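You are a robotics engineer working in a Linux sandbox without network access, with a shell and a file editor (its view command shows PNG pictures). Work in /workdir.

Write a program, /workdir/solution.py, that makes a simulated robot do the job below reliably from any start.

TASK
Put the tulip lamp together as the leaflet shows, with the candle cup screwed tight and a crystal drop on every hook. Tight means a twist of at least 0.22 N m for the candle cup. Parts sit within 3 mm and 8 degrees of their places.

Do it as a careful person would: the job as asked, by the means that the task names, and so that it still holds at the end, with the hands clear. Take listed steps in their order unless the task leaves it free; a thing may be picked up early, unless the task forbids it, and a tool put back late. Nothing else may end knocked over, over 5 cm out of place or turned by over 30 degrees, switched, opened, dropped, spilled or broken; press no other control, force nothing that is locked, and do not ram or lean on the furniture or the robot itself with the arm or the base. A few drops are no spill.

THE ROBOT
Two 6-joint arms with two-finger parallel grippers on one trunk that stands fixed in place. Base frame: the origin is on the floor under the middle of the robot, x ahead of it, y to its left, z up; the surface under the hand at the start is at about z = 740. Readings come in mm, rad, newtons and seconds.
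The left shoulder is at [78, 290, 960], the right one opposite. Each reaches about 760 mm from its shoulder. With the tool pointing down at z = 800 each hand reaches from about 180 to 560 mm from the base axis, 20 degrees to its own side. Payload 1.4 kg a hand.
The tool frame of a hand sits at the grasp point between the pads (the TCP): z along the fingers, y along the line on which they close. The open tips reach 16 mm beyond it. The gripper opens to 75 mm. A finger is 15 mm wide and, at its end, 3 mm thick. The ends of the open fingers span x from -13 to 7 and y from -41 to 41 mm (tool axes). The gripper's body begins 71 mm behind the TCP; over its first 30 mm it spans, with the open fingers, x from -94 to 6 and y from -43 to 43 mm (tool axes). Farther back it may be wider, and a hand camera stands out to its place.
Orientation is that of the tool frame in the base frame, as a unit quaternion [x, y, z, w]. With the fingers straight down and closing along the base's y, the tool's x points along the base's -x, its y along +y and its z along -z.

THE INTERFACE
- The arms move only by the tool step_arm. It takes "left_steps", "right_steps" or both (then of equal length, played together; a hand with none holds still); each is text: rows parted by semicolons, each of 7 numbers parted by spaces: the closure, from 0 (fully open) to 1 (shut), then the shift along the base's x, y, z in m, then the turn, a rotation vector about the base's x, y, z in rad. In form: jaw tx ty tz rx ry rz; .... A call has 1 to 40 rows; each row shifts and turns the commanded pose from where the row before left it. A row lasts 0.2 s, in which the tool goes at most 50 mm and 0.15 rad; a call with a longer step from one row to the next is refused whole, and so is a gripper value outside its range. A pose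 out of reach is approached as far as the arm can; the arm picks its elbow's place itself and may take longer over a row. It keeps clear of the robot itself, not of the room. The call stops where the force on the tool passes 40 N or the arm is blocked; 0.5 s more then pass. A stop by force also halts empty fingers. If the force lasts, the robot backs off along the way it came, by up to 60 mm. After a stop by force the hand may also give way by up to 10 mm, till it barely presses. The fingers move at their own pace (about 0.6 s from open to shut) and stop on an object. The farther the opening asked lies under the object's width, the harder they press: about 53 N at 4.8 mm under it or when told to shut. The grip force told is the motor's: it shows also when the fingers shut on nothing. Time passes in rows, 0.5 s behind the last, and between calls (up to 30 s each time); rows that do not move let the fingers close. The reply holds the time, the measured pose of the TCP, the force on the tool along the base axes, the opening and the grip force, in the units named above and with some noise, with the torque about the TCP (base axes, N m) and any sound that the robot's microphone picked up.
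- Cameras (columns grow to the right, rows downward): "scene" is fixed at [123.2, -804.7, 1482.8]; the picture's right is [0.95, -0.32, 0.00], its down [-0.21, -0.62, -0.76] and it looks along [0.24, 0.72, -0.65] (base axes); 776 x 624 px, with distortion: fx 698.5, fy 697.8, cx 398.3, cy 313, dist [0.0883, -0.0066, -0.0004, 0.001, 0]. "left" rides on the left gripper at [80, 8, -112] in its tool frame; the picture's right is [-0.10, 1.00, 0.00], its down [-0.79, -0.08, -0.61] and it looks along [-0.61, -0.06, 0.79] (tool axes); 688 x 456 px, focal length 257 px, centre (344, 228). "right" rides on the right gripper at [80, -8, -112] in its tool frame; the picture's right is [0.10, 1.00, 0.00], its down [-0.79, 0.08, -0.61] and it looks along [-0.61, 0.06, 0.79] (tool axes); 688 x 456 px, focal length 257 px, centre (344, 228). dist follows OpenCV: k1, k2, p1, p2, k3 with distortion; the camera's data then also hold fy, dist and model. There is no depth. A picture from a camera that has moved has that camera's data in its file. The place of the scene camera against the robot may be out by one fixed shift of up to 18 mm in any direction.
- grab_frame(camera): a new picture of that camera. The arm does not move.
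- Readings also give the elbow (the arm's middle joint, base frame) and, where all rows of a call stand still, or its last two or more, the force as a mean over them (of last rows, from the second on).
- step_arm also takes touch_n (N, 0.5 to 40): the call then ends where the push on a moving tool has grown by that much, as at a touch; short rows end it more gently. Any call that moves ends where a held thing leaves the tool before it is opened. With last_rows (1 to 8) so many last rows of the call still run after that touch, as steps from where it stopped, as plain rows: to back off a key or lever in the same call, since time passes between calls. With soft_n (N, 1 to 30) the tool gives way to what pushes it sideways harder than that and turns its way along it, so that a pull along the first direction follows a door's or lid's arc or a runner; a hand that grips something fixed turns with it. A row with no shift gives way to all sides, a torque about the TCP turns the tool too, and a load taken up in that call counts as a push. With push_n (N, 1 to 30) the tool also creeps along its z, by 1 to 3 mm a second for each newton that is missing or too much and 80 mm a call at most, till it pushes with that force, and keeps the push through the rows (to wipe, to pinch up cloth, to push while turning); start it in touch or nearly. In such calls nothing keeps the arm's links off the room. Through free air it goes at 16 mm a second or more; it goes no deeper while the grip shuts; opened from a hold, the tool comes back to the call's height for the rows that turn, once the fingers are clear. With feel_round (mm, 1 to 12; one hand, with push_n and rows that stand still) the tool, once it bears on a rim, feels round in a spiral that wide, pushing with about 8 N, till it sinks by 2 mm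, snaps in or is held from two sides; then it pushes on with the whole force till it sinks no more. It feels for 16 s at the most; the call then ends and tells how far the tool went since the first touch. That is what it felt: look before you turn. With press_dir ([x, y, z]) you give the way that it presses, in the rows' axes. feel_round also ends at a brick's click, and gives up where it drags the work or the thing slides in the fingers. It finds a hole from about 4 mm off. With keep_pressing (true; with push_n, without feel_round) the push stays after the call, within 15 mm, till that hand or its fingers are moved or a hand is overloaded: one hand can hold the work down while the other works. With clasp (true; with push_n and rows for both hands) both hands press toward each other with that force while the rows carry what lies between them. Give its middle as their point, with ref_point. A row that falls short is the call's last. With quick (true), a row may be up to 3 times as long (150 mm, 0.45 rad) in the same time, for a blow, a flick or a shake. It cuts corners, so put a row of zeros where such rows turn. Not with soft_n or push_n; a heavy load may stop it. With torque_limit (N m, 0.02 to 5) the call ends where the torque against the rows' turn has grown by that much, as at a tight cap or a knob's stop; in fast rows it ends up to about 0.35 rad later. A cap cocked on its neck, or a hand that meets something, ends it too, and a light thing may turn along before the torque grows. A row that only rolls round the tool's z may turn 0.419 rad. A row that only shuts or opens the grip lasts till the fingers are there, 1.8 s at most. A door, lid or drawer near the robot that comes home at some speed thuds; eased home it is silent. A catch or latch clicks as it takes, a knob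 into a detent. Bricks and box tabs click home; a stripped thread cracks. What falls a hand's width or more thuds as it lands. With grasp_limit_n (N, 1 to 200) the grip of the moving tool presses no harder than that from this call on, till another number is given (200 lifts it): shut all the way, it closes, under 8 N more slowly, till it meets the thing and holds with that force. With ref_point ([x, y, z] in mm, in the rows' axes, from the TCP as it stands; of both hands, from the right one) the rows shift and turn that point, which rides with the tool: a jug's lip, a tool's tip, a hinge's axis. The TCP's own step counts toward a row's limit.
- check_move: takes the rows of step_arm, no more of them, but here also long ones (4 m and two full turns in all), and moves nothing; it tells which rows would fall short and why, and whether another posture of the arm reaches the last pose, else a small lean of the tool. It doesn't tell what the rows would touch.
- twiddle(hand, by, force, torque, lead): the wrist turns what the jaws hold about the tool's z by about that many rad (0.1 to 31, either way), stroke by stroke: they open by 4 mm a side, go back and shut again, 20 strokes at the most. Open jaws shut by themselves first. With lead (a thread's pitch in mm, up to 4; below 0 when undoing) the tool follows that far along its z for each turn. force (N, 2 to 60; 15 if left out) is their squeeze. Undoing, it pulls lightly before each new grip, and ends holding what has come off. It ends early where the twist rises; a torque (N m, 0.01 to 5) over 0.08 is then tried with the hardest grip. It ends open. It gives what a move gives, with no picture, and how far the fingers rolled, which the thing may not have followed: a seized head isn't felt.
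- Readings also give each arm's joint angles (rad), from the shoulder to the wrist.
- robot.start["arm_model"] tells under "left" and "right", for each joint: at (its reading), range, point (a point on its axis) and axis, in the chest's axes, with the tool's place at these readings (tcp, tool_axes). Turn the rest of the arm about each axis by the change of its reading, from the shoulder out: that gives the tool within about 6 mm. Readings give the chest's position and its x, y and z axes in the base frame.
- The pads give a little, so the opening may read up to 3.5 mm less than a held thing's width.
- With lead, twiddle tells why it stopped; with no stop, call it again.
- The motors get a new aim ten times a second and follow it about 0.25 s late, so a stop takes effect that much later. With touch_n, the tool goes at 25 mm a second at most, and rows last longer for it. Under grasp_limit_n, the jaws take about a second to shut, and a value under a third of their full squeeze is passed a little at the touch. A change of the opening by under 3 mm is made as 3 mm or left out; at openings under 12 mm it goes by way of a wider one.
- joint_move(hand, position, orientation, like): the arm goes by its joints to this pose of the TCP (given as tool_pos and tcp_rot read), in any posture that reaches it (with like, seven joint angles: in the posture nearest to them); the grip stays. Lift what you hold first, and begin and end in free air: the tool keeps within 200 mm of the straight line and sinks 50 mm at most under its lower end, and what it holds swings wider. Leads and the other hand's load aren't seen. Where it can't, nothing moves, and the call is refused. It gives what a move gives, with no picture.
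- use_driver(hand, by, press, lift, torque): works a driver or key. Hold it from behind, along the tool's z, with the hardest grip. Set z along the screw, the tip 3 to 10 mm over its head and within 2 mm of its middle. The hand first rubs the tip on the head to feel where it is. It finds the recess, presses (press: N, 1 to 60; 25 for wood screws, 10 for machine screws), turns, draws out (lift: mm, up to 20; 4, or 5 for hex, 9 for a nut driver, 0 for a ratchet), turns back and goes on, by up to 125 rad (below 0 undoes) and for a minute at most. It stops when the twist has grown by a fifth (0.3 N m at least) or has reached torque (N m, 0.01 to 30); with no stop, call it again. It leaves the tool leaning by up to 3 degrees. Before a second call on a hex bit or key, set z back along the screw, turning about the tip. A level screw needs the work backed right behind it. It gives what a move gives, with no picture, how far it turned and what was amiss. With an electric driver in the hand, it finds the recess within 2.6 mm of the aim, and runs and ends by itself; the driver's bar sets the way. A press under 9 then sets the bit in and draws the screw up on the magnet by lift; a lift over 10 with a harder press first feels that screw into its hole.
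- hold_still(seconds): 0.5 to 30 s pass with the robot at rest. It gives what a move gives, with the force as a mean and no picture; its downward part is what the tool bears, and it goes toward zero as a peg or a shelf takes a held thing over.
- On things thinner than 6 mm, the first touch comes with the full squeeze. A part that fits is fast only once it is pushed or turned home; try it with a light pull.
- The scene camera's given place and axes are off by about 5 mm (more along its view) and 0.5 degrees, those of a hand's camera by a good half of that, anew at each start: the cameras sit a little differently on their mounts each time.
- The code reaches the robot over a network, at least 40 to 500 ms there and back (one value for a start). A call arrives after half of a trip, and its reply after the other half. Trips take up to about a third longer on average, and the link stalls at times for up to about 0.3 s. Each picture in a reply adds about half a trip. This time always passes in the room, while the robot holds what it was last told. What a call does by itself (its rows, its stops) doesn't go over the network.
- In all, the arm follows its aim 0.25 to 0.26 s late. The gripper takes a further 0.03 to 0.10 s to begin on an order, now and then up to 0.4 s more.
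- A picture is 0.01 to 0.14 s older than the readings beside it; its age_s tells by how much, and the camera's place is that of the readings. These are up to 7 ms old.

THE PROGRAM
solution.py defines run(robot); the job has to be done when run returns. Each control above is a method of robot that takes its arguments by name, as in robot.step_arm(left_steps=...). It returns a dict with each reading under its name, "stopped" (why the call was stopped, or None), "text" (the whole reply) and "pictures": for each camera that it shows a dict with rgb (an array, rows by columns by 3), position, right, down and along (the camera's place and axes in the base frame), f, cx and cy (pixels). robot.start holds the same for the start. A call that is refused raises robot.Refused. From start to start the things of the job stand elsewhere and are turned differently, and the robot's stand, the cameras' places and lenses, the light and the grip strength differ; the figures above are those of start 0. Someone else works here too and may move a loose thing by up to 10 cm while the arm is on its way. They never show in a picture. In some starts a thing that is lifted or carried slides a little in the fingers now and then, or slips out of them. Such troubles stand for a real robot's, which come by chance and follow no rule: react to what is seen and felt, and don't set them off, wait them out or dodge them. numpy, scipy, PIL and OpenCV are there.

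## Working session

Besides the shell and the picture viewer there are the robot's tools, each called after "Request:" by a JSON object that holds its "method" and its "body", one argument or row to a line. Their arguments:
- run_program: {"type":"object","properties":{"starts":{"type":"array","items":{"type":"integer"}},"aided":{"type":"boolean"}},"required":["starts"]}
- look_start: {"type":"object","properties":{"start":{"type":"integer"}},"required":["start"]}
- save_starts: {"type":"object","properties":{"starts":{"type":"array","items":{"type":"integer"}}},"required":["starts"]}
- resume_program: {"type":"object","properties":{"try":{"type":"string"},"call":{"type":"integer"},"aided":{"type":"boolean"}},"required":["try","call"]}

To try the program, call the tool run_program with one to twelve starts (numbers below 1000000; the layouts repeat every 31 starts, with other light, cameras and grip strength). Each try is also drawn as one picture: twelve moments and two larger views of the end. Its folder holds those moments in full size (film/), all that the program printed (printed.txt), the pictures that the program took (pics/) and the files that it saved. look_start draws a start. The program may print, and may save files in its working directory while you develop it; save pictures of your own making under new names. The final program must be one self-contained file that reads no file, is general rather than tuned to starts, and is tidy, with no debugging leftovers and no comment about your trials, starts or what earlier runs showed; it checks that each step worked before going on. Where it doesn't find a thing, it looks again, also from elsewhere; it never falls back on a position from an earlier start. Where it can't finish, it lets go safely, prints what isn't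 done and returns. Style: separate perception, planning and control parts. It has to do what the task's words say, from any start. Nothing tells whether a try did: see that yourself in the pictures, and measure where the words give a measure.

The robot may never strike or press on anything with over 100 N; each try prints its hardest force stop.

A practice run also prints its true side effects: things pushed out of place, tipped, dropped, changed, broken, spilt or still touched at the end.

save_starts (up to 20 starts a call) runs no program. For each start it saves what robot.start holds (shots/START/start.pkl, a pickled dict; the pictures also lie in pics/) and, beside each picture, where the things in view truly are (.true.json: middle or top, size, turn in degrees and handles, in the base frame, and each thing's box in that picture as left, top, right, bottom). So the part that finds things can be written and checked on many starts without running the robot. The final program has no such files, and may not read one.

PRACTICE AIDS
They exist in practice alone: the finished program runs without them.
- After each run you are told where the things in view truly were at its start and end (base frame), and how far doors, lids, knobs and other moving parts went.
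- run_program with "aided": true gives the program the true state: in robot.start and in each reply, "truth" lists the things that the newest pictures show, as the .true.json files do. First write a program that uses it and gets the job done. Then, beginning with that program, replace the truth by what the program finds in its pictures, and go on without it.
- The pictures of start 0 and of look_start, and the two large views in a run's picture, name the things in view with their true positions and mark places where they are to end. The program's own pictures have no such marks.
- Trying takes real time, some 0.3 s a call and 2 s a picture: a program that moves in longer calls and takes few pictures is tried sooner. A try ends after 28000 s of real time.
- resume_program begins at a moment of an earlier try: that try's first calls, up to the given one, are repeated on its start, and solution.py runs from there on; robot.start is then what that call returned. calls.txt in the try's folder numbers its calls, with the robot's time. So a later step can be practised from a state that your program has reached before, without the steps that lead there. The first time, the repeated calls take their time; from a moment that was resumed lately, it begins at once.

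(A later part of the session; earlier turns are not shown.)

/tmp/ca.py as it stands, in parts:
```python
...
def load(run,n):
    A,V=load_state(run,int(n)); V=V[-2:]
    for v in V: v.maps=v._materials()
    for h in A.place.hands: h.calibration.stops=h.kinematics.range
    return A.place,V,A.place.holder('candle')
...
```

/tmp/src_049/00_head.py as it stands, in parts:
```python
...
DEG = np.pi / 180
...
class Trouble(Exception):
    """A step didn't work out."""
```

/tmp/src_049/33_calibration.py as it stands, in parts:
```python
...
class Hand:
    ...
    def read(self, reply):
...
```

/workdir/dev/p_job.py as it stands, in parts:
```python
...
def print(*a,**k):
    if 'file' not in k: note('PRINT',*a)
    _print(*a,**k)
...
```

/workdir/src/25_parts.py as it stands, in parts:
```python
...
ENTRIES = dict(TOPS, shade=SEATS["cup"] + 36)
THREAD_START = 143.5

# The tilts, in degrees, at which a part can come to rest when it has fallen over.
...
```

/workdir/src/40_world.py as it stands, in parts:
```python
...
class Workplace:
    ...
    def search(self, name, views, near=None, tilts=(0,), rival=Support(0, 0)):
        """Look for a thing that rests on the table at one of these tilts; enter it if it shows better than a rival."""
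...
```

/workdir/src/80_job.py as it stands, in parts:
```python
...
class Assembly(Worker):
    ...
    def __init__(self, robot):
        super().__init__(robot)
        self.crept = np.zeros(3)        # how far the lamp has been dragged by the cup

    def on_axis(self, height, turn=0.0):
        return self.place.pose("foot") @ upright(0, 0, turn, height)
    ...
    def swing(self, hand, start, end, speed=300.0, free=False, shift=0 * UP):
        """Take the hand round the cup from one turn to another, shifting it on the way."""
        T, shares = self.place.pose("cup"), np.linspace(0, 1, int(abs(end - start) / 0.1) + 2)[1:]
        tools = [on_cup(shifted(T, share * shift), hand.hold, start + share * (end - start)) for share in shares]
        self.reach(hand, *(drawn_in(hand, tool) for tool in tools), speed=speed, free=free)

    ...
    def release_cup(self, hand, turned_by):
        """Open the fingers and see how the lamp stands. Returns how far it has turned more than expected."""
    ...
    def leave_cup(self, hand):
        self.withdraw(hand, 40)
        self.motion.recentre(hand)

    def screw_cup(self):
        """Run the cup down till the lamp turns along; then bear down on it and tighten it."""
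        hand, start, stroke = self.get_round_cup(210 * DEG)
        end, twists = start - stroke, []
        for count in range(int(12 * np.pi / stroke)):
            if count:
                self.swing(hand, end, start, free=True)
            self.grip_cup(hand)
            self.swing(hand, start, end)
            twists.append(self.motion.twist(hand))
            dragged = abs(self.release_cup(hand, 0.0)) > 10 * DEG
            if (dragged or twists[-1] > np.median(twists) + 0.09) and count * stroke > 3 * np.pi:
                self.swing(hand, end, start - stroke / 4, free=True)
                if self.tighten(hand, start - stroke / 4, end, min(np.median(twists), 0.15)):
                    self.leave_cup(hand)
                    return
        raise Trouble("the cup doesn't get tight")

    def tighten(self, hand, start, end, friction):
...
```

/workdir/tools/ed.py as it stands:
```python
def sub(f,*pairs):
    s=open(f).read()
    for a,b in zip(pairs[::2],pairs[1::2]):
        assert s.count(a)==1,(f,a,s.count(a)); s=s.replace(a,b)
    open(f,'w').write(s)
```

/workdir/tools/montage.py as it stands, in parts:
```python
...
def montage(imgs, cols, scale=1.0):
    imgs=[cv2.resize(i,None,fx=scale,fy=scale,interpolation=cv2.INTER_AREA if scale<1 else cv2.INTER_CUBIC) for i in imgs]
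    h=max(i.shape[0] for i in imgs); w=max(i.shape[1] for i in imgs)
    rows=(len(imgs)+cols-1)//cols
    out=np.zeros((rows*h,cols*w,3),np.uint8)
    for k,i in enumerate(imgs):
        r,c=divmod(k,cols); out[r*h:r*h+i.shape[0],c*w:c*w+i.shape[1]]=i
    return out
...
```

```bash
cd /workdir; cat > /tmp/p.py <<'E'
import json,glob,cv2,numpy as np,sys
sys.path.insert(0,'tools'); from montage import montage
fs=sorted(glob.glob('runs/056_start356/pics/*_left.json'),key=lambda f:int(f.split('/')[-1].split('_')[0]))
P=[np.array(json.load(open(f))['position']) for f in fs]
best=max(range(len(P)),key=lambda i:sum(np.linalg.norm(P[i]-p)<45 for p in P[i:i+16]))
sel=fs[best:best+16]; ims=[]
for f in sel:
    d=json.load(open(f)); im=cv2.imread(f[:-4]+'png'); print(f.split('/')[-1],d['position'])
    im=cv2.resize(np.clip(im[20:240,220:470]*1.35,0,255).astype(np.uint8),None,fx=1.35,fy=1.35,interpolation=cv2.INTER_CUBIC); cv2.putText(im,f.split('/')[-1][:3],(4,16),0,.5,(0,255,255)); ims.append(im)
cv2.imwrite('view/m.png',montage(ims,4,1))
E
python3 /tmp/p.py; cat > tools/stat_turns.py <<'E'
import glob,re
for f in sorted(glob.glob('/workdir/runs/0[4-9]*/log.txt')):
    if int(f.split('/')[-2][:3])<45: continue
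    L=open(f).read(); m=re.search(r'screw_cup(.*?)(hang drop|$)',L,re.S)
    if not m: continue
    T=m.group(1); st=re.search(r'stroke (\d+)',T)
    if not st: continue
    pre=T.split(' tighten ')[0]; tw=[float(x) for x in re.findall(r'twist (-?[\d.]+)',pre)]
    print(f.split('/')[-2],'s',st.group(1),'turns %.1f'%(len(tw)*int(st.group(1))/360),'n_tighten',T.count(' tighten '),'tw',tw[-3:],'max',max(map(float,re.findall(r'twist (-?[\d.]+)',T))))
E
python3 tools/stat_turns.py | cut -c1-100
```

```text
190_left.json [536.6, 292.6, 972.0]
196_left.json [537.5, 292.8, 971.1]
202_left.json [535.6, 291.9, 976.8]
207_left.json [537.0, 295.0, 971.2]
213_left.json [537.0, 294.8, 971.0]
219_left.json [537.4, 295.2, 972.9]
224_left.json [540.0, 297.3, 973.0]
230_left.json [539.6, 297.7, 967.7]
236_left.json [535.8, 297.3, 967.9]
241_left.json [538.6, 298.4, 967.7]
247_left.json [542.4, 295.5, 966.6]
253_left.json [544.5, 286.2, 971.1]
258_left.json [544.2, 282.5, 967.0]
264_left.json [547.5, 278.2, 966.4]
270_left.json [549.5, 274.1, 967.5]
275_left.json [547.0, 268.9, 965.9]
045_start186 s 210 turns 3.5 n_tighten 1 tw [0.05, 0.04, 0.24] max 0.58
045_start187 s 210 turns 3.5 n_tighten 1 tw [0.07, 0.05, 0.2] max 0.53
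045_start191 s 200 turns 3.3 n_tighten 1 tw [0.06, 0.08, 0.24] max 0.65
045_start194 s 210 turns 3.5 n_tighten 1 tw [0.06, 0.02, 0.32] max 0.61
045_start198 s 210 turns 3.5 n_tighten 1 tw [0.03, 0.04, 0.18] max 0.54
045_start200 s 210 turns 2.9 n_tighten 1 tw [0.08, 0.04, 0.08] max 0.7
045_start205 s 210 turns 2.9 n_tighten 1 tw [0.06, 0.08, 0.04] max 0.6
045_start209 s 210 turns 2.3 n_tighten 2 tw [0.05, 0.07, 0.05] max 0.58
045_start216 s 210 turns 3.5 n_tighten 1 tw [0.02, 0.05, 0.26] max 0.6
046_start217 s 200 turns 3.3 n_tighten 1 tw [0.07, 0.07, 0.2] max 0.55
046_start218 s 210 turns 3.5 n_tighten 1 tw [0.08, 0.07, 0.25] max 0.54
046_start222 s 190 turns 3.2 n_tighten 1 tw [0.07, 0.08, 0.2] max 0.58
046_start225 s 210 turns 3.5 n_tighten 1 tw [0.06, 0.05, 0.24] max 0.54
046_start229 s 210 turns 3.5 n_tighten 1 tw [0.05, 0.06, 0.25] max 0.62
046_start230 s 210 turns 3.5 n_tighten 1 tw [0.07, 0.09, 0.23] max 0.58
046_start231 s 210 turns 3.5 n_tighten 1 tw [0.1, 0.06, 0.23] max 0.56
046_start236 s 210 turns 3.5 n_tighten 1 tw [0.06, 0.05, 0.28] max 0.58
046_start247 s 210 turns 3.5 n_tighten 1 tw [0.07, 0.08, 0.17] max 0.61
047_start250 s 210 turns 3.5 n_tighten 1 tw [0.1, 0.08, 0.24] max 0.57
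047_start251 s 190 turns 3.2 n_tighten 1 tw [0.08, 0.06, 0.19] max 0.63
047_start252 s 180 turns 3.5 n_tighten 1 tw [0.05, 0.06, 0.26] max 0.7
047_start254 s 180 turns 3.5 n_tighten 1 tw [0.07, 0.06, 0.25] max 0.67
047_start257 s 210 turns 3.5 n_tighten 1 tw [0.09, 0.06, 0.26] max 0.7
047_start258 s 210 turns 3.5 n_tighten 1 tw [0.04, 0.06, 0.26] max 0.61
047_start259 s 210 turns 3.5 n_tighten 1 tw [0.05, 0.06, 0.25] max 0.53
047_start261 s 210 turns 3.5 n_tighten 1 tw [0.04, 0.07, 0.12] max 0.54
047_start263 s 190 turns 2.1 n_tighten 2 tw [0.02, 0.06, 0.07] max 0.52
047_start271 s 180 turns 3.5 n_tighten 1 tw [0.01, 0.14, 0.27] max 0.67
048_start280 s 210 turns 3.5 n_tighten 1 tw [0.02, 0.07, 0.22] max 0.56
048_start282 s 190 turns 3.2 n_tighten 1 tw [0.08, 0.06, 0.2] max 0.65
048_start284 s 180 turns 3.5 n_tighten 1 tw [0.06, 0.07, 0.24] max 0.6
048_start288 s 130 turns 3.2 n_tighten 1 tw [0.05, 0.04, 0.17] max 0.57
048_start290 s 210 turns 3.5 n_tighten 1 tw [0.1, 0.06, 0.19] max 0.63
048_start292 s 210 turns 3.5 n_tighten 1 tw [0.09, 0.08, 0.24] max 0.55
048_start294 s 160 turns 3.1 n_tighten 1 tw [0.06, 0.05, 0.21] max 0.53
048_start297 s 210 turns 3.5 n_tighten 1 tw [0.06, 0.07, 0.21] max 0.52
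048_start298 s 210 turns 3.5 n_tighten 1 tw [0.06, 0.05, 0.17] max 0.61
048_start299 s 210 turns 3.5 n_tighten 1 tw [0.05, 0.07, 0.24] max 0.53
048_start306 s 180 turns 3.5 n_tighten 1 tw [0.06, 0.07, 0.27] max 0.65
048_start308 s 200 turns 2.2 n_tighten 2 tw [0.05, 0.07, 0.07] max 0.56
049_start313 s 180 turns 3.5 n_tighten 1 tw [0.05, 0.06, 0.22] max 0.65
049_start315 s 180 turns 3.0 n_tighten 1 tw [0.04, 0.07, 0.06] max 0.61
049_start319 s 100 turns 3.3 n_tighten 1 tw [0.07, 0.05, 0.08] max 0.66
049_start323 s 210 turns 3.5 n_tighten 1 tw [0.05, 0.07, 0.15] max 0.52
049_start325 s 140 turns 3.1 n_tighten 1 tw [0.0, 0.04, 0.12] max 0.55
049_start328 s 210 turns 3.5 n_tighten 1 tw [0.08, 0.08, 0.18] max 0.53
049_start329 s 210 turns 2.9 n_tighten 1 tw [0.07, 0.1, 0.06] max 0.68
049_start330 s 210 turns 3.5 n_tighten 1 tw [0.07, 0.05, 0.27] max 0.6
049_start333 s 190 turns 3.2 n_tighten 1 tw [0.03, 0.03, 0.16] max 0.62
049_start340 s 210 turns 3.5 n_tighten 1 tw [0.06, 0.05, 0.24] max 0.52
050_start310 s 200 turns 3.3 n_tighten 1 tw [0.03, 0.06, 0.29] max 0.58
050_start311 s 210 turns 3.5 n_tighten 1 tw [0.04, 0.01, 0.26] max 0.56
050_start312 s 210 turns 3.5 n_tighten 1 tw [0.07, 0.08, 0.19] max 0.57
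050_start314 s 180 turns 3.5 n_tighten 1 tw [0.08, 0.06, 0.24] max 0.69
050_start316 s 190 turns 3.2 n_tighten 1 tw [0.08, 0.06, 0.18] max 0.6
050_start317 s 210 turns 3.5 n_tighten 1 tw [0.1, 0.06, 0.28] max 0.59
050_start318 s 210 turns 3.5 n_tighten 1 tw [0.06, 0.03, 0.29] max 0.63
050_start320 s 210 turns 3.5 n_tighten 1 tw [0.05, 0.07, 0.16] max 0.63
050_start321 s 210 turns 2.3 n_tighten 2 tw [0.05, 0.07, 0.09] max 0.63
050_start322 s 210 turns 3.5 n_tighten 1 tw [0.06, 0.05, 0.25] max 0.55
052_start346 s 170 turns 3.3 n_tighten 1 tw [0.06, 0.07, 0.21] max 0.6
057_start354 s 210 turns 3.5 n_tighten 1 tw [0.07, 0.09, 0.24] max 0.66
057_start356 s 130 turns 3.2 n_tighten 1 tw [0.01, 0.07, 0.08] max 0.56
```

View /workdir/view/m.png

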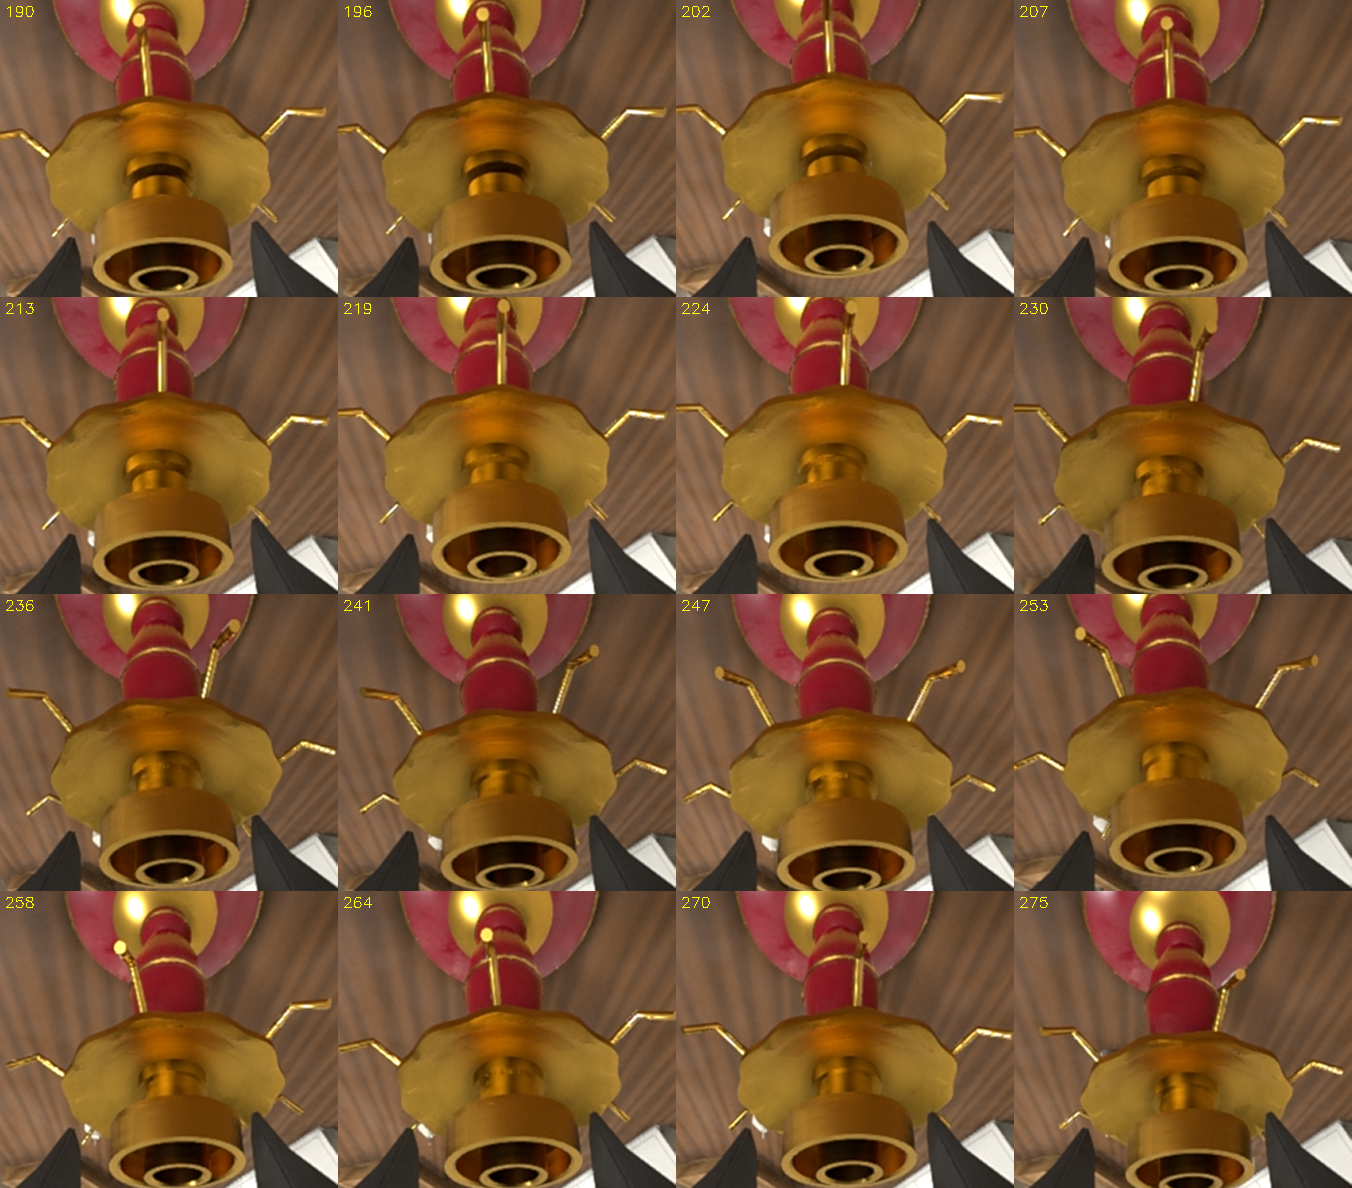

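```bash
cd /workdir; python3 - <<'E'
import sys; sys.path.insert(0,'tools')
from ed import sub
sub('src/80_job.py',
'''        self.crept = np.zeros(3)        # how far the lamp has been dragged by the cup
''','''        self.crept = np.zeros(3)        # how far the lamp has been dragged by the cup
        self.screwed = 0.0              # how many turns the cup has been given
''',
'''        """Run the cup down till the lamp turns along; then bear down on it and tighten it."""
''','''        """Run the cup down till the lamp turns along; then bear down on it and tighten it.

        The lamp looks the same every sixth of a turn, so the cup also counts as down when the thread is used up.
        """
''',
'''            dragged = abs(self.release_cup(hand, 0.0)) > 10 * DEG
            if (dragged or twists[-1] > np.median(twists) + 0.09) and count * stroke > 3 * np.pi:
''','''            self.screwed += stroke / (2 * np.pi)
            dragged = abs(self.release_cup(hand, 0.0)) > 10 * DEG or twists[-1] > np.median(twists) + 0.09
            if self.screwed > (2 if dragged else THREAD_TURNS):
''')
sub('src/25_parts.py','THREAD_START = 143.5\n','THREAD_START, THREAD_TURNS = 143.5, 3.05\n')
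E
sed -n '/def screw_cup/,/def turn_lamp/p' src/80_job.py; W=200 tools/lg 057_start354 900 | grep -n "PRINT\|pick_up\|set_down\|make_handy\|clearing\|fetching" | head -40
```

```text
    def screw_cup(self):
        """Run the cup down till the lamp turns along; then bear down on it and tighten it.

        The lamp looks the same every sixth of a turn, so the cup also counts as down when the thread is used up.
        """
        hand, start, stroke = self.get_round_cup(210 * DEG)
        end, twists = start - stroke, []
        for count in range(int(12 * np.pi / stroke)):
            if count:
                self.swing(hand, end, start, free=True)
            self.grip_cup(hand)
            self.swing(hand, start, end)
            twists.append(self.motion.twist(hand))
            self.screwed += stroke / (2 * np.pi)
            dragged = abs(self.release_cup(hand, 0.0)) > 10 * DEG or twists[-1] > np.median(twists) + 0.09
            if self.screwed > (2 if dragged else THREAD_TURNS):
                self.swing(hand, end, start - stroke / 4, free=True)
                if self.tighten(hand, start - stroke / 4, end, min(np.median(twists), 0.15)):
                    self.leave_cup(hand)
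                    return
        raise Trouble("the cup doesn't get tight")

    def tighten(self, hand, start, end, friction):
        self.grip_cup(hand)
        turns, twist = np.arange(start, end, -8 * DEG), 0.0
        for k, (before, after) in enumerate(zip(turns, turns[1:])):
            if k in (0, 5):
                self.motion.bear_down(hand, 18 if k == 0 else 26)
            self.swing(hand, before, after, speed=100.0)
            twist = max(twist, self.motion.twist(hand) - friction)
            if twist > self.AMPLY_TIGHT:
                break
        self.motion.bear_down(hand, 0)
        self.release_cup(hand, 0.0)
        return twist > self.TIGHT

    def turn_lamp(self, angle):
32:  41    86s   54c  pick_up foot [..6]
42:  50   135s   56c  set_down foot R
51:  58   155s   57c  pick_up candle [..6]
63:  68   180s   59c  set_down candle L
73:  76   194s   60c   make_handy stem
74:  76   194s   60c   pick_up stem
105: 118   268s   67c   make_handy dish
106: 118   268s   68c    pick_up dish [..8]
117: 128   290s   69c    set_down dish R
125: 136   306s   70c   pick_up dish
156: 169   370s   77c   make_handy cup
157: 169   370s   77c   pick_up cup
231: 254   609s   95c  make_handy drop 6
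233: 254   609s  101c  pick_up drop 6
260: 283   680s  111c  make_handy drop 5
262: 283   680s  118c  pick_up drop 5
287: 310   745s  129c  make_handy drop 4
304: 323   796s  140c  pick_up drop 4
331: 350   850s  151c  make_handy drop 3
348: 363   892s  160c  pick_up drop 3
375: 389   944s  169c  make_handy drop 2
392: 402   986s  178c  pick_up drop 2
419: 430  1042s  188c  make_handy drop 1
436: 443  1086s  199c  pick_up drop 1
463: 472  1141s  204c   make_handy candle
464: 472  1141s  205c   pick_up candle
494: 501  1197s  209c   make_handy shade
495: 501  1197s  210c   pick_up shade
531: 539  1268s  217c PRINT The lamp is together.
```

```bash
cd /workdir; awk '/def tighten/,0' /dev/null; awk '$1>=236 && $1<=345' runs/056_start356/calls.txt | awk '{printf "%s:%s%s ", $1, int($2), ($4=="grab_frame"?"G":($4=="joint_move"?"J":""))}'; echo; for f in $(ls runs/056_start356/pics/*_left.json | sort -V | awk -F/ '{split($4,a,"_"); if (a[1]>=275 && a[1]<=345) print}'); do python3 -c "
import json;d=json.load(open('$f'));print('$f'[-13:],d['position'],d['along'])"; done
```

```text
236:558G 237:561 238:563 239:567 240:568G 241:568G 242:569G 243:573G 244:573G 245:574G 246:579 247:583 248:584G 249:587 250:587G 251:589 252:591 253:592 254:593 255:593G 256:595 257:596G 258:598 259:599 260:600 261:603 262:608 263:609G 264:609G 265:610G 266:614G 267:614G 268:614G 269:620 270:624 271:624G 272:627 273:628G 274:630 275:631 276:636 277:638 278:638G 279:645 280:647 281:653 282:654 283:655G 284:662 285:664 286:669 287:671 288:671G 289:678 290:680 291:685 292:687 293:687G 294:694 295:696 296:702 297:703 298:703G 299:710 300:712 301:717 302:719 303:719G 304:725 305:727 306:729 307:731 308:733 309:735 310:737 311:738 312:739G 313:742 314:743J 315:762 316:769 317:769G 318:773 319:773G 320:775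 321:777 322:780 323:780G 324:785 325:791 326:796 327:796G 328:796G 329:800 330:800G 331:800G 332:802 333:805 334:805G 335:806G 336:808 337:809 338:810 339:813 340:813G 341:813G 342:835 343:842 344:842G 345:845 
275_left.json [547.0, 268.9, 965.9] [0.0907, -0.9308, -0.354]
279_left.json [392.0, 227.5, 980.7] [0.2883, -0.6862, -0.6678]
282_left.json [391.8, 227.6, 980.7] [0.2878, -0.6861, -0.6682]
287_left.json [440.6, 35.0, 1008.0] [0.7626, 0.5334, -0.3659]
289_left.json [453.4, 45.1, 993.0] [0.7581, 0.528, -0.3828]
294_left.json [457.2, 49.6, 988.0] [0.7391, 0.5193, -0.429]
296_left.json [455.6, 47.0, 984.2] [0.7371, 0.546, -0.3984]
303_left.json [392.0, 227.3, 981.7] [0.2835, -0.6879, -0.6681]
306_left.json [391.9, 227.4, 981.7] [0.2835, -0.6878, -0.6682]
311_left.json [440.2, 37.7, 1009.3] [0.7627, 0.5357, -0.3622]
313_left.json [453.5, 47.5, 980.4] [0.7349, 0.539, -0.4117]
318_left.json [526.4, 247.9, 971.3] [0.266, -0.8988, -0.3484]
324_left.json [527.4, 242.9, 969.7] [0.2579, -0.8982, -0.3561]
329_left.json [525.8, 238.1, 969.1] [0.2629, -0.9025, -0.3411]
335_left.json [523.8, 229.5, 970.4] [0.2593, -0.9045, -0.3385]
340_left.json [526.9, 225.8, 968.9] [0.2557, -0.8999, -0.3531]
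345_left.json [526.4, 220.0, 965.6] [0.2609, -0.8942, -0.3639]
```

```bash
cd /workdir; python3 - <<'E'
import sys; sys.path.insert(0,'tools')
from ed import sub
sub('src/80_job.py',
'''        end, twists = start - stroke, []
        for count in range(int(12 * np.pi / stroke)):
            if count:
                self.swing(hand, end, start, free=True)
''','''        end, twists, tight = start - stroke, [], False
        while not tight and len(twists) * stroke < 10 * np.pi:
            if twists:
                self.swing(hand, end, start, free=True)
''',
'''                if self.tighten(hand, start - stroke / 4, end, min(np.median(twists), 0.15)):
                    self.leave_cup(hand)
                    return
        raise Trouble("the cup doesn't get tight")
''','''                tight = self.tighten(hand, start - stroke / 4, end, min(np.median(twists), 0.15))
        self.leave_cup(hand)
        if not tight:
            raise Trouble("the cup doesn't get tight")
''')
E
cat src/00_head.py; ./mk.sh
```

```text
"""Assemble the tulip lamp with two arms.

Lengths are in mm, angles in rad, poses are 4x4 matrices in the base frame.
"""
from collections import namedtuple
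from copy import copy
from functools import lru_cache, partial
from itertools import product, takewhile

import cv2
import numpy as np
from scipy.spatial import ConvexHull
from scipy.spatial.transform import Rotation

TABLE_Z = 740.0
UP = np.array([0.0, 0.0, 1.0])
DEG = np.pi / 180
HANDS = ("left", "right")


class Trouble(Exception):
    """A step didn't work out."""
3104 solution.py
```

Request:
{"method": "run_program", "body": {
  "starts": [387,377,391,402,385,381,383,388,392,398,400,380],
  "aided": true
}}

```text
start 387: the program ran to its end; ended at 1258 s after 520 calls; force stops 0; side effects: none; picture: runs/058_start387/film.png
truly, at the start (base frame, mm): lamp foot middle [668.0, 19.0, 816.0], turned 140.0 degrees; lamp stem middle [524.0, -138.0, 790.0], turned 111.0 degrees; drip dish middle [386.0, -85.0, 747.0], turned 144.0 degrees; crystal drop middle [373.0, -283.0, 782.0], turned 23.0 degrees; crystal drop middle [401.0, -347.0, 782.0], turned 23.0 degrees; crystal drop middle [428.0, -412.0, 782.0], turned 23.0 degrees; crystal drop middle [438.0, -255.0, 782.0], turned 23.0 degrees; crystal drop middle [465.0, -320.0, 782.0], turned 23.0 degrees; crystal drop middle [493.0, -384.0, 782.0], turned 23.0 degrees; stub candle middle [510.0, -6.0, 780.0], turned 20.0 degrees; tulip shade middle [395.0, 264.0, 801.0], turned -57.0 degrees; candle cup middle [457.0, 92.0, 760.0], turned 97.0 degrees; prism rack middle [433.0, -333.0, 754.0], turned -67.0 degrees; candle block middle [510.0, 340.0, 752.0], turned -90.0 degrees
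truly, at the end (base frame, mm): lamp foot middle [384.0, 403.0, 816.0], turned 136.0 degrees; lamp stem middle [384.0, 403.0, 820.0], turned 112.0 degrees; drip dish middle [384.0, 403.0, 877.0], turned -179.0 degrees; crystal drop middle [414.0, 354.0, 839.0], turned 123.0 degrees; crystal drop middle [442.0, 404.0, 839.0], turned -177.0 degrees; crystal drop middle [412.0, 454.0, 839.0], turned -117.0 degrees; crystal drop middle [326.0, 402.0, 839.0], turned 1.0 degrees; crystal drop middle [356.0, 352.0, 839.0], turned 63.0 degrees; stub candle middle [384.0, 404.0, 943.0], turned 60.0 degrees; tulip shade middle [385.0, 405.0, 964.0], turned -53.0 degrees; candle cup middle [384.0, 403.0, 900.0], turned 40.0 degrees; prism rack middle [432.0, -333.0, 754.0], turned -67.0 degrees; candle block middle [510.0, 340.0, 752.0], turned -90.0 degrees
The lamp is together.

start 377: the program ran to its end; ended at 1170 s after 504 calls; force stops 0; side effects: none; picture: runs/058_start377/film.png
truly, at the start (base frame, mm): lamp foot middle [654.0, 14.0, 816.0], turned -11.0 degrees; lamp stem middle [467.0, 322.0, 790.0], turned 135.0 degrees; drip dish middle [491.0, 148.0, 747.0], turned -1.0 degrees; crystal drop middle [473.0, -238.0, 782.0], turned -6.0 degrees; crystal drop middle [465.0, -308.0, 782.0], turned -6.0 degrees; crystal drop middle [457.0, -377.0, 782.0], turned -6.0 degrees; crystal drop middle [542.0, -246.0, 782.0], turned -6.0 degrees; crystal drop middle [535.0, -315.0, 782.0], turned -6.0 degrees; crystal drop middle [527.0, -385.0, 782.0], turned -6.0 degrees; stub candle middle [659.0, 202.0, 780.0], turned 6.0 degrees; tulip shade middle [811.0, 266.0, 801.0], turned 31.0 degrees; candle cup middle [462.0, -10.0, 760.0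], turned 3.0 degrees; prism rack middle [500.0, -311.0, 754.0], turned -96.0 degrees; candle block middle [560.0, 340.0, 752.0], turned -90.0 degrees
truly, at the end (base frame, mm): lamp foot middle [503.0, -105.0, 816.0], turned -33.0 degrees; lamp stem middle [503.0, -105.0, 820.0], turned -147.0 degrees; drip dish middle [502.0, -105.0, 877.0], turned -8.0 degrees; crystal drop middle [480.0, -51.0, 839.0], turned -67.0 degrees; crystal drop middle [524.0, -159.0, 839.0], turned 114.0 degrees; crystal drop middle [560.0, -113.0, 839.0], turned 174.0 degrees; crystal drop middle [467.0, -151.0, 839.0], turned 53.0 degrees; crystal drop middle [445.0, -98.0, 839.0], turned -8.0 degrees; crystal drop middle [538.0, -59.0, 839.0], turned -128.0 degrees; stub candle middle [503.0, -105.0, 943.0], turned -34.0 degrees; tulip shade middle [504.0, -105.0, 964.0], turned 21.0 degrees; candle cup middle [503.0, -105.0, 900.0], turned 14.0 degrees; prism rack middle [500.0, -311.0, 754.0], turned -96.0 degrees; candle block middle [560.0, 340.0, 752.0], turned -90.0 degrees
Trouble: the stem slipped out
The lamp is together.

start 391: the program ran to its end; ended at 1088 s after 485 calls; force stops 0; side effects: none; picture: runs/058_start391/film.png
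truly, at the start (base frame, mm): lamp foot middle [482.0, -119.0, 816.0], turned -93.0 degrees; lamp stem middle [613.0, -176.0, 790.0], turned 144.0 degrees; drip dish middle [557.0, 56.0, 747.0], turned -174.0 degrees; crystal drop middle [378.0, -309.0, 782.0], turned 28.0 degrees; crystal drop middle [411.0, -370.0, 782.0], turned 28.0 degrees; crystal drop middle [445.0, -432.0, 782.0], turned 28.0 degrees; crystal drop middle [440.0, -275.0, 782.0], turned 28.0 degrees; crystal drop middle [473.0, -337.0, 782.0], turned 28.0 degrees; crystal drop middle [506.0, -399.0, 782.0], turned 28.0 degrees; stub candle middle [622.0, 303.0, 780.0], turned 173.0 degrees; tulip shade middle [751.0, 110.0, 801.0], turned -144.0 degrees; candle cup middle [388.0, 310.0, 760.0], turned -146.0 degrees; prism rack middle [442.0, -354.0, 754.0], turned -62.0 degrees; candle block middle [510.0, 340.0, 752.0], turned -90.0 degrees
truly, at the end (base frame, mm): lamp foot middle [384.0, 125.0, 816.0], turned -110.0 degrees; lamp stem middle [384.0, 125.0, 820.0], turned 144.0 degrees; drip dish middle [384.0, 125.0, 877.0], turned 167.0 degrees; crystal drop middle [441.0, 112.0, 839.0], turned 168.0 degrees; crystal drop middle [423.0, 167.0, 839.0], turned -132.0 degrees; crystal drop middle [328.0, 138.0, 839.0], turned -8.0 degrees; crystal drop middle [366.0, 180.0, 839.0], turned -71.0 degrees; crystal drop middle [345.0, 82.0, 839.0], turned 47.0 degrees; crystal drop middle [402.0, 70.0, 839.0], turned 108.0 degrees; tulip shade middle [385.0, 124.0, 964.0], turned -142.0 degrees; candle cup middle [384.0, 125.0, 900.0], turned -157.0 degrees; prism rack middle [442.0, -354.0, 754.0], turned -62.0 degrees; candle block middle [510.0, 340.0, 752.0], turned -90.0 degrees
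Trouble: the drop 3 isn't where it was
The lamp is together.

start 402: the program ran to its end; ended at 1281 s after 492 calls; force stops 0; side effects: none; picture: runs/058_start402/film.png
truly, at the start (base frame, mm): lamp foot middle [517.0, -156.0, 816.0], turned -15.0 degrees; lamp stem middle [681.0, -142.0, 790.0], turned 169.0 degrees; drip dish middle [483.0, 30.0, 747.0], turned -146.0 degrees; crystal drop middle [383.0, -400.0, 782.0], turned 36.0 degrees; crystal drop middle [425.0, -457.0, 782.0], turned 36.0 degrees; crystal drop middle [466.0, -514.0, 782.0], turned 36.0 degrees; crystal drop middle [440.0, -359.0, 782.0], turned 36.0 degrees; crystal drop middle [481.0, -416.0, 782.0], turned 36.0 degrees; crystal drop middle [523.0, -472.0, 782.0], turned 36.0 degrees; stub candle middle [580.0, 188.0, 780.0], turned -62.0 degrees; tulip shade middle [725.0, -48.0, 801.0], turned -176.0 degrees; candle cup middle [353.0, -110.0, 760.0], turned -87.0 degrees; prism rack middle [453.0, -436.0, 754.0], turned -54.0 degrees; candle block middle [510.0, 190.0, 752.0], turned -90.0 degrees
truly, at the end (base frame, mm): lamp foot middle [387.0, 150.0, 816.0], turned -79.0 degrees; lamp stem middle [387.0, 150.0, 820.0], turned 100.0 degrees; drip dish middle [387.0, 150.0, 877.0], turned 99.0 degrees; crystal drop middle [441.0, 129.0, 839.0], turned 160.0 degrees; crystal drop middle [432.0, 186.0, 839.0], turned -139.0 degrees; crystal drop middle [333.0, 170.0, 839.0], turned -20.0 degrees; crystal drop middle [378.0, 207.0, 839.0], turned -80.0 degrees; crystal drop middle [342.0, 113.0, 839.0], turned 39.0 degrees; crystal drop middle [396.0, 93.0, 839.0], turned 98.0 degrees; stub candle middle [388.0, 150.0, 943.0], turned -53.0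 degrees; tulip shade middle [388.0, 150.0, 964.0], turned -178.0 degrees; candle cup middle [387.0, 150.0, 900.0], turned 160.0 degrees; prism rack middle [453.0, -436.0, 754.0], turned -54.0 degrees; candle block middle [510.0, 190.0, 752.0], turned -90.0 degrees
The lamp is together.

start 385: the program ran to its end; ended at 1291 s after 549 calls; force stops 0; side effects: none; picture: runs/058_start385/film.png
truly, at the start (base frame, mm): lamp foot middle [762.0, -322.0, 816.0], turned -99.0 degrees; lamp stem middle [744.0, -202.0, 790.0], turned -5.0 degrees; drip dish middle [698.0, -21.0, 747.0], turned -21.0 degrees; crystal drop middle [497.0, -250.0, 782.0], turned -2.0 degrees; crystal drop middle [494.0, -320.0, 782.0], turned -2.0 degrees; crystal drop middle [492.0, -390.0, 782.0], turned -2.0 degrees; crystal drop middle [567.0, -252.0, 782.0], turned -2.0 degrees; crystal drop middle [564.0, -322.0, 782.0], turned -2.0 degrees; crystal drop middle [561.0, -392.0, 782.0], turned -2.0 degrees; stub candle middle [531.0, 323.0, 780.0], turned 12.0 degrees; tulip shade middle [536.0, 88.0, 801.0], turned -71.0 degrees; candle cup middle [482.0, -72.0, 760.0], turned 148.0 degrees; prism rack middle [529.0, -321.0, 754.0], turned -92.0 degrees
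truly, at the end (base frame, mm): lamp foot middle [478.0, 228.0, 816.0], turned -140.0 degrees; lamp stem middle [479.0, 227.0, 820.0], turned -56.0 degrees; drip dish middle [479.0, 227.0, 877.0], turned -80.0 degrees; crystal drop middle [523.0, 264.0, 839.0], turned -139.0 degrees; crystal drop middle [533.0, 208.0, 839.0], turned 161.0 degrees; crystal drop middle [488.0, 170.0, 839.0], turned 101.0 degrees; crystal drop middle [434.0, 191.0, 839.0], turned 40.0 degrees; crystal drop middle [424.0, 247.0, 839.0], turned -19.0 degrees; crystal drop middle [468.0, 284.0, 839.0], turned -79.0 degrees; stub candle middle [478.0, 228.0, 943.0], turned 4.0 degrees; tulip shade middle [479.0, 228.0, 964.0], turned -56.0 degrees; candle cup middle [478.0, 228.0, 900.0], turned 39.0 degrees; prism rack middle [528.0, -321.0, 754.0], turned -92.0 degrees
Trouble: the foot isn't where it was
The lamp is together.

start 381: the program ran to its end; ended at 1003 s after 474 calls; force stops 0; side effects: none; picture: runs/058_start381/film.png
truly, at the start (base frame, mm): lamp foot middle [660.0, 134.0, 816.0], turned 143.0 degrees; lamp stem middle [580.0, -64.0, 790.0], turned 144.0 degrees; drip dish middle [441.0, 47.0, 747.0], turned 126.0 degrees; crystal drop middle [389.0, -169.0, 782.0], turned 5.0 degrees; crystal drop middle [395.0, -239.0, 782.0], turned 5.0 degrees; crystal drop middle [401.0, -309.0, 782.0], turned 5.0 degrees; crystal drop middle [459.0, -163.0, 782.0], turned 5.0 degrees; crystal drop middle [465.0, -233.0, 782.0], turned 5.0 degrees; crystal drop middle [471.0, -303.0, 782.0], turned 5.0 degrees; stub candle middle [507.0, 255.0, 780.0], turned 172.0 degrees; tulip shade middle [391.0, 246.0, 801.0], turned -164.0 degrees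; candle cup middle [389.0, 353.0, 760.0], turned 53.0 degrees; prism rack middle [430.0, -236.0, 754.0], turned -85.0 degrees; candle block middle [510.0, 440.0, 752.0], turned -90.0 degrees
truly, at the end (base frame, mm): lamp foot middle [570.0, 134.0, 816.0], turned -165.0 degrees; lamp stem middle [570.0, 134.0, 820.0], turned -136.0 degrees; drip dish middle [570.0, 135.0, 877.0], turned -179.0 degrees; crystal drop middle [600.0, 85.0, 839.0], turned 122.0 degrees; crystal drop middle [628.0, 136.0, 839.0], turned -177.0 degrees; crystal drop middle [540.0, 184.0, 839.0], turned -57.0 degrees; crystal drop middle [597.0, 186.0, 839.0], turned -118.0 degrees; crystal drop middle [541.0, 84.0, 839.0], turned 61.0 degrees; crystal drop middle [512.0, 134.0, 839.0], turned 0.0 degrees; stub candle middle [570.0, 134.0, 943.0], turned -109.0 degrees; tulip shade middle [571.0, 133.0, 964.0], turned 138.0 degrees; candle cup middle [570.0, 134.0, 900.0], turned 130.0 degrees; prism rack middle [430.0, -236.0, 754.0], turned -85.0 degrees; candle block middle [510.0, 440.0, 752.0], turned -90.0 degrees
The lamp is together.

start 383: the program ran to its end; ended at 1355 s after 525 calls; force stops 0; side effects: none; picture: runs/058_start383/film.png
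truly, at the start (base frame, mm): lamp foot middle [609.0, -151.0, 816.0], turned 56.0 degrees; lamp stem middle [468.0, -45.0, 790.0], turned 162.0 degrees; drip dish middle [339.0, 147.0, 747.0], turned 144.0 degrees; crystal drop middle [406.0, -151.0, 782.0], turned 0.0 degrees; crystal drop middle [405.0, -222.0, 782.0], turned 0.0 degrees; crystal drop middle [405.0, -292.0, 782.0], turned 0.0 degrees; crystal drop middle [476.0, -152.0, 782.0], turned 0.0 degrees; crystal drop middle [475.0, -222.0, 782.0], turned 0.0 degrees; crystal drop middle [475.0, -292.0, 782.0], turned 0.0 degrees; stub candle middle [686.0, 76.0, 780.0], turned 127.0 degrees; tulip shade middle [597.0, 35.0, 801.0], turned -155.0 degrees; candle cup middle [378.0, 439.0, 760.0], turned -106.0 degrees; prism rack middle [440.0, -222.0, 754.0], turned -90.0 degrees
truly, at the end (base frame, mm): lamp foot middle [496.0, 239.0, 816.0], turned 53.0 degrees; lamp stem middle [496.0, 239.0, 820.0], turned -172.0 degrees; drip dish middle [496.0, 239.0, 877.0], turned 154.0 degrees; crystal drop middle [492.0, 297.0, 839.0], turned -85.0 degrees; crystal drop middle [544.0, 272.0, 839.0], turned -145.0 degrees; crystal drop middle [548.0, 213.0, 839.0], turned 155.0 degrees; crystal drop middle [500.0, 181.0, 839.0], turned 96.0 degrees; crystal drop middle [449.0, 206.0, 839.0], turned 34.0 degrees; crystal drop middle [444.0, 264.0, 839.0], turned -26.0 degrees; stub candle middle [496.0, 239.0, 943.0], turned 128.0 degrees; tulip shade middle [496.0, 240.0, 964.0], turned -98.0 degrees; candle cup middle [496.0, 239.0, 900.0], turned -139.0 degrees; candle block middle [460.0, 440.0, 752.0], turned -90.0 degrees; prism rack middle [440.0, -222.0, 754.0], turned -90.0 degrees
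Trouble: the lamp has been moved
The lamp is together.

start 388: the program ran to its end; ended at 1118 s after 474 calls; force stops 0; side effects: none; picture: runs/058_start388/film.png
truly, at the start (base frame, mm): lamp foot middle [448.0, -168.0, 816.0], turned 75.0 degrees; lamp stem middle [567.0, 112.0, 790.0], turned -172.0 degrees; drip dish middle [411.0, 28.0, 747.0], turned -89.0 degrees; crystal drop middle [370.0, -303.0, 782.0], turned 7.0 degrees; crystal drop middle [379.0, -372.0, 782.0], turned 7.0 degrees; crystal drop middle [388.0, -442.0, 782.0], turned 7.0 degrees; crystal drop middle [440.0, -294.0, 782.0], turned 7.0 degrees; crystal drop middle [449.0, -363.0, 782.0], turned 7.0 degrees; crystal drop middle [458.0, -433.0, 782.0], turned 7.0 degrees; stub candle middle [508.0, 154.0, 780.0], turned 14.0 degrees; tulip shade middle [630.0, -99.0, 801.0], turned 27.0 degrees; candle cup middle [348.0, 179.0, 760.0], turned -36.0 degrees; prism rack middle [414.0, -368.0, 754.0], turned -83.0 degrees; candle block middle [460.0, 240.0, 752.0], turned -90.0 degrees
truly, at the end (base frame, mm): lamp foot middle [471.0, -114.0, 816.0], turned 28.0 degrees; lamp stem middle [472.0, -115.0, 820.0], turned 109.0 degrees; drip dish middle [472.0, -114.0, 877.0], turned -162.0 degrees; crystal drop middle [515.0, -153.0, 839.0], turned 138.0 degrees; crystal drop middle [459.0, -171.0, 839.0], turned 79.0 degrees; crystal drop middle [527.0, -97.0, 839.0], turned -162.0 degrees; crystal drop middle [484.0, -58.0, 839.0], turned -101.0 degrees; crystal drop middle [429.0, -76.0, 839.0], turned -42.0 degrees; crystal drop middle [416.0, -132.0, 839.0], turned 17.0 degrees; stub candle middle [471.0, -114.0, 943.0], turned 3.0 degrees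; tulip shade middle [472.0, -113.0, 964.0], turned 130.0 degrees; candle cup middle [471.0, -114.0, 900.0], turned -125.0 degrees; prism rack middle [414.0, -368.0, 754.0], turned -83.0 degrees; candle block middle [460.0, 240.0, 752.0], turned -90.0 degrees
Trouble: the shade isn't where it was
The lamp is together.

start 392: the program ran to its end; ended at 1035 s after 485 calls; force stops 0; side effects: none; picture: runs/058_start392/film.png
truly, at the start (base frame, mm): lamp foot middle [593.0, -75.0, 816.0], turned 91.0 degrees; lamp stem middle [676.0, 70.0, 790.0], turned 15.0 degrees; drip dish middle [422.0, -38.0, 747.0], turned -163.0 degrees; crystal drop middle [446.0, -240.0, 782.0], turned -3.0 degrees; crystal drop middle [442.0, -310.0, 782.0], turned -3.0 degrees; crystal drop middle [438.0, -380.0, 782.0], turned -3.0 degrees; crystal drop middle [516.0, -244.0, 782.0], turned -3.0 degrees; crystal drop middle [512.0, -314.0, 782.0], turned -3.0 degrees; crystal drop middle [508.0, -384.0, 782.0], turned -3.0 degrees; stub candle middle [418.0, 354.0, 780.0], turned -94.0 degrees; tulip shade middle [503.0, 226.0, 801.0], turned -19.0 degrees; candle cup middle [372.0, 220.0, 760.0], turned -178.0 degrees; prism rack middle [477.0, -312.0, 754.0], turned -93.0 degrees; candle block middle [510.0, 390.0, 752.0], turned -90.0 degrees
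truly, at the end (base frame, mm): lamp foot middle [383.0, 109.0, 816.0], turned 20.0 degrees; lamp stem middle [383.0, 109.0, 820.0], turned -102.0 degrees; drip dish middle [383.0, 109.0, 877.0], turned 132.0 degrees; crystal drop middle [401.0, 164.0, 839.0], turned -107.0 degrees; crystal drop middle [440.0, 121.0, 839.0], turned -167.0 degrees; crystal drop middle [422.0, 66.0, 839.0], turned 133.0 degrees; crystal drop middle [366.0, 54.0, 839.0], turned 73.0 degrees; crystal drop middle [326.0, 97.0, 839.0], turned 12.0 degrees; crystal drop middle [344.0, 152.0, 839.0], turned -47.0 degrees; tulip shade middle [383.0, 107.0, 964.0], turned -48.0 degrees; candle cup middle [383.0, 109.0, 900.0], turned 107.0 degrees; prism rack middle [476.0, -312.0, 754.0], turned -93.0 degrees; candle block middle [510.0, 390.0, 752.0], turned -90.0 degrees
The lamp is together.

start 398: the program ran to its end; ended at 1124 s after 506 calls; force stops 0; side effects: none; picture: runs/058_start398/film.png
truly, at the start (base frame, mm): lamp foot middle [602.0, 19.0, 816.0], turned 87.0 degrees; lamp stem middle [399.0, 480.0, 790.0], turned -179.0 degrees; drip dish middle [345.0, 188.0, 747.0], turned 93.0 degrees; crystal drop middle [468.0, -194.0, 782.0], turned -32.0 degrees; crystal drop middle [430.0, -253.0, 782.0], turned -32.0 degrees; crystal drop middle [393.0, -312.0, 782.0], turned -32.0 degrees; crystal drop middle [527.0, -231.0, 782.0], turned -32.0 degrees; crystal drop middle [490.0, -290.0, 782.0], turned -32.0 degrees; crystal drop middle [452.0, -349.0, 782.0], turned -32.0 degrees; stub candle middle [471.0, 244.0, 780.0], turned -66.0 degrees; tulip shade middle [592.0, 290.0, 801.0], turned -43.0 degrees; candle cup middle [487.0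, 105.0, 760.0], turned -57.0 degrees; candle block middle [410.0, 390.0, 752.0], turned -90.0 degrees; prism rack middle [460.0, -271.0, 754.0], turned -122.0 degrees
truly, at the end (base frame, mm): lamp foot middle [377.0, 10.0, 816.0], turned -38.0 degrees; lamp stem middle [377.0, 10.0, 820.0], turned 22.0 degrees; drip dish middle [378.0, 11.0, 877.0], turned 5.0 degrees; crystal drop middle [435.0, 16.0, 839.0], turned -172.0 degrees; crystal drop middle [411.0, -37.0, 839.0], turned 127.0 degrees; crystal drop middle [354.0, -42.0, 839.0], turned 65.0 degrees; crystal drop middle [320.0, 5.0, 839.0], turned 7.0 degrees; crystal drop middle [344.0, 58.0, 839.0], turned -53.0 degrees; tulip shade middle [376.0, 9.0, 964.0], turned -96.0 degrees; candle cup middle [377.0, 10.0, 900.0], turned -103.0 degrees; candle block middle [410.0, 390.0, 752.0], turned -90.0 degrees; prism rack middle [460.0, -271.0, 754.0], turned -122.0 degrees
Trouble: the left hand met something
The lamp is together.

start 400: the program ran to its end; ended at 1306 s after 543 calls; force stops 0; side effects: none; picture: runs/058_start400/film.png
truly, at the start (base frame, mm): lamp foot middle [492.0, -57.0, 816.0], turned -28.0 degrees; lamp stem middle [485.0, 62.0, 790.0], turned -167.0 degrees; drip dish middle [374.0, 121.0, 747.0], turned 89.0 degrees; crystal drop middle [531.0, -210.0, 782.0], turned 0.0 degrees; crystal drop middle [532.0, -281.0, 782.0], turned 0.0 degrees; crystal drop middle [532.0, -351.0, 782.0], turned 0.0 degrees; crystal drop middle [601.0, -210.0, 782.0], turned 0.0 degrees; crystal drop middle [602.0, -280.0, 782.0], turned 0.0 degrees; crystal drop middle [602.0, -350.0, 782.0], turned 0.0 degrees; stub candle middle [351.0, 324.0,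 780.0], turned -111.0 degrees; tulip shade middle [578.0, 412.0, 801.0], turned 64.0 degrees; candle cup middle [409.0, 252.0, 760.0], turned -39.0 degrees; candle block middle [460.0, 340.0, 752.0], turned -90.0 degrees; prism rack middle [567.0, -280.0, 754.0], turned -90.0 degrees
truly, at the end (base frame, mm): lamp foot middle [443.0, -51.0, 816.0], turned -104.0 degrees; lamp stem middle [443.0, -51.0, 820.0], turned 92.0 degrees; drip dish middle [443.0, -52.0, 877.0], turned -22.0 degrees; crystal drop middle [435.0, 5.0, 839.0], turned -81.0 degrees; crystal drop middle [497.0, -73.0, 839.0], turned 159.0 degrees; crystal drop middle [451.0, -109.0, 839.0], turned 98.0 degrees; crystal drop middle [397.0, -87.0, 839.0], turned 38.0 degrees; crystal drop middle [389.0, -30.0, 839.0], turned -22.0 degrees; crystal drop middle [489.0, -16.0, 839.0], turned -141.0 degrees; stub candle middle [443.0, -51.0, 943.0], turned 159.0 degrees; tulip shade middle [444.0, -52.0, 964.0], turned 36.0 degrees; candle cup middle [443.0, -51.0, 900.0], turned 131.0 degrees; candle block middle [460.0, 340.0, 752.0], turned -90.0 degrees; prism rack middle [564.0, -280.0, 754.0], turned -90.0 degrees
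Trouble: the shade doesn't sit in its place
The lamp is together.

start 380: the program ran to its end; ended at 1159 s after 539 calls; force stops 0; side effects: none; picture: runs/058_start380/film.png
truly, at the start (base frame, mm): lamp foot middle [606.0, -233.0, 816.0], turned 71.0 degrees; lamp stem middle [532.0, 56.0, 790.0], turned -83.0 degrees; drip dish middle [391.0, 52.0, 747.0], turned -91.0 degrees; crystal drop middle [357.0, -318.0, 782.0], turned -10.0 degrees; crystal drop middle [345.0, -387.0, 782.0], turned -10.0 degrees; crystal drop middle [332.0, -455.0, 782.0], turned -10.0 degrees; crystal drop middle [426.0, -330.0, 782.0], turned -10.0 degrees; crystal drop middle [413.0, -399.0, 782.0], turned -10.0 degrees; crystal drop middle [401.0, -468.0, 782.0], turned -10.0 degrees; stub candle middle [488.0, 139.0, 780.0], turned -7.0 degrees; tulip shade middle [665.0, 144.0, 801.0], turned -55.0 degrees; candle cup middle [508.0, 342.0, 760.0], turned -180.0 degrees; prism rack middle [379.0, -393.0, 754.0], turned -100.0 degrees; candle block middle [460.0, 240.0, 752.0], turned -90.0 degrees
truly, at the end (base frame, mm): lamp foot middle [338.0, 206.0, 816.0], turned 53.0 degrees; lamp stem middle [338.0, 205.0, 820.0], turned -175.0 degrees; drip dish middle [338.0, 205.0, 877.0], turned -148.0 degrees; crystal drop middle [337.0, 263.0, 839.0], turned -86.0 degrees; crystal drop middle [388.0, 236.0, 839.0], turned -145.0 degrees; crystal drop middle [389.0, 178.0, 839.0], turned 152.0 degrees; crystal drop middle [341.0, 147.0, 839.0], turned 92.0 degrees; crystal drop middle [289.0, 175.0, 839.0], turned 33.0 degrees; crystal drop middle [287.0, 233.0, 839.0], turned -28.0 degrees; stub candle middle [339.0, 206.0, 943.0],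 turned -44.0 degrees; tulip shade middle [339.0, 205.0, 964.0], turned 68.0 degrees; candle cup middle [338.0, 206.0, 900.0], turned 59.0 degrees; prism rack middle [379.0, -393.0, 754.0], turned -101.0 degrees; candle block middle [460.0, 240.0, 752.0], turned -90.0 degrees
Trouble: the dish slipped out
Trouble: the shade slipped out
The lamp is together.
```

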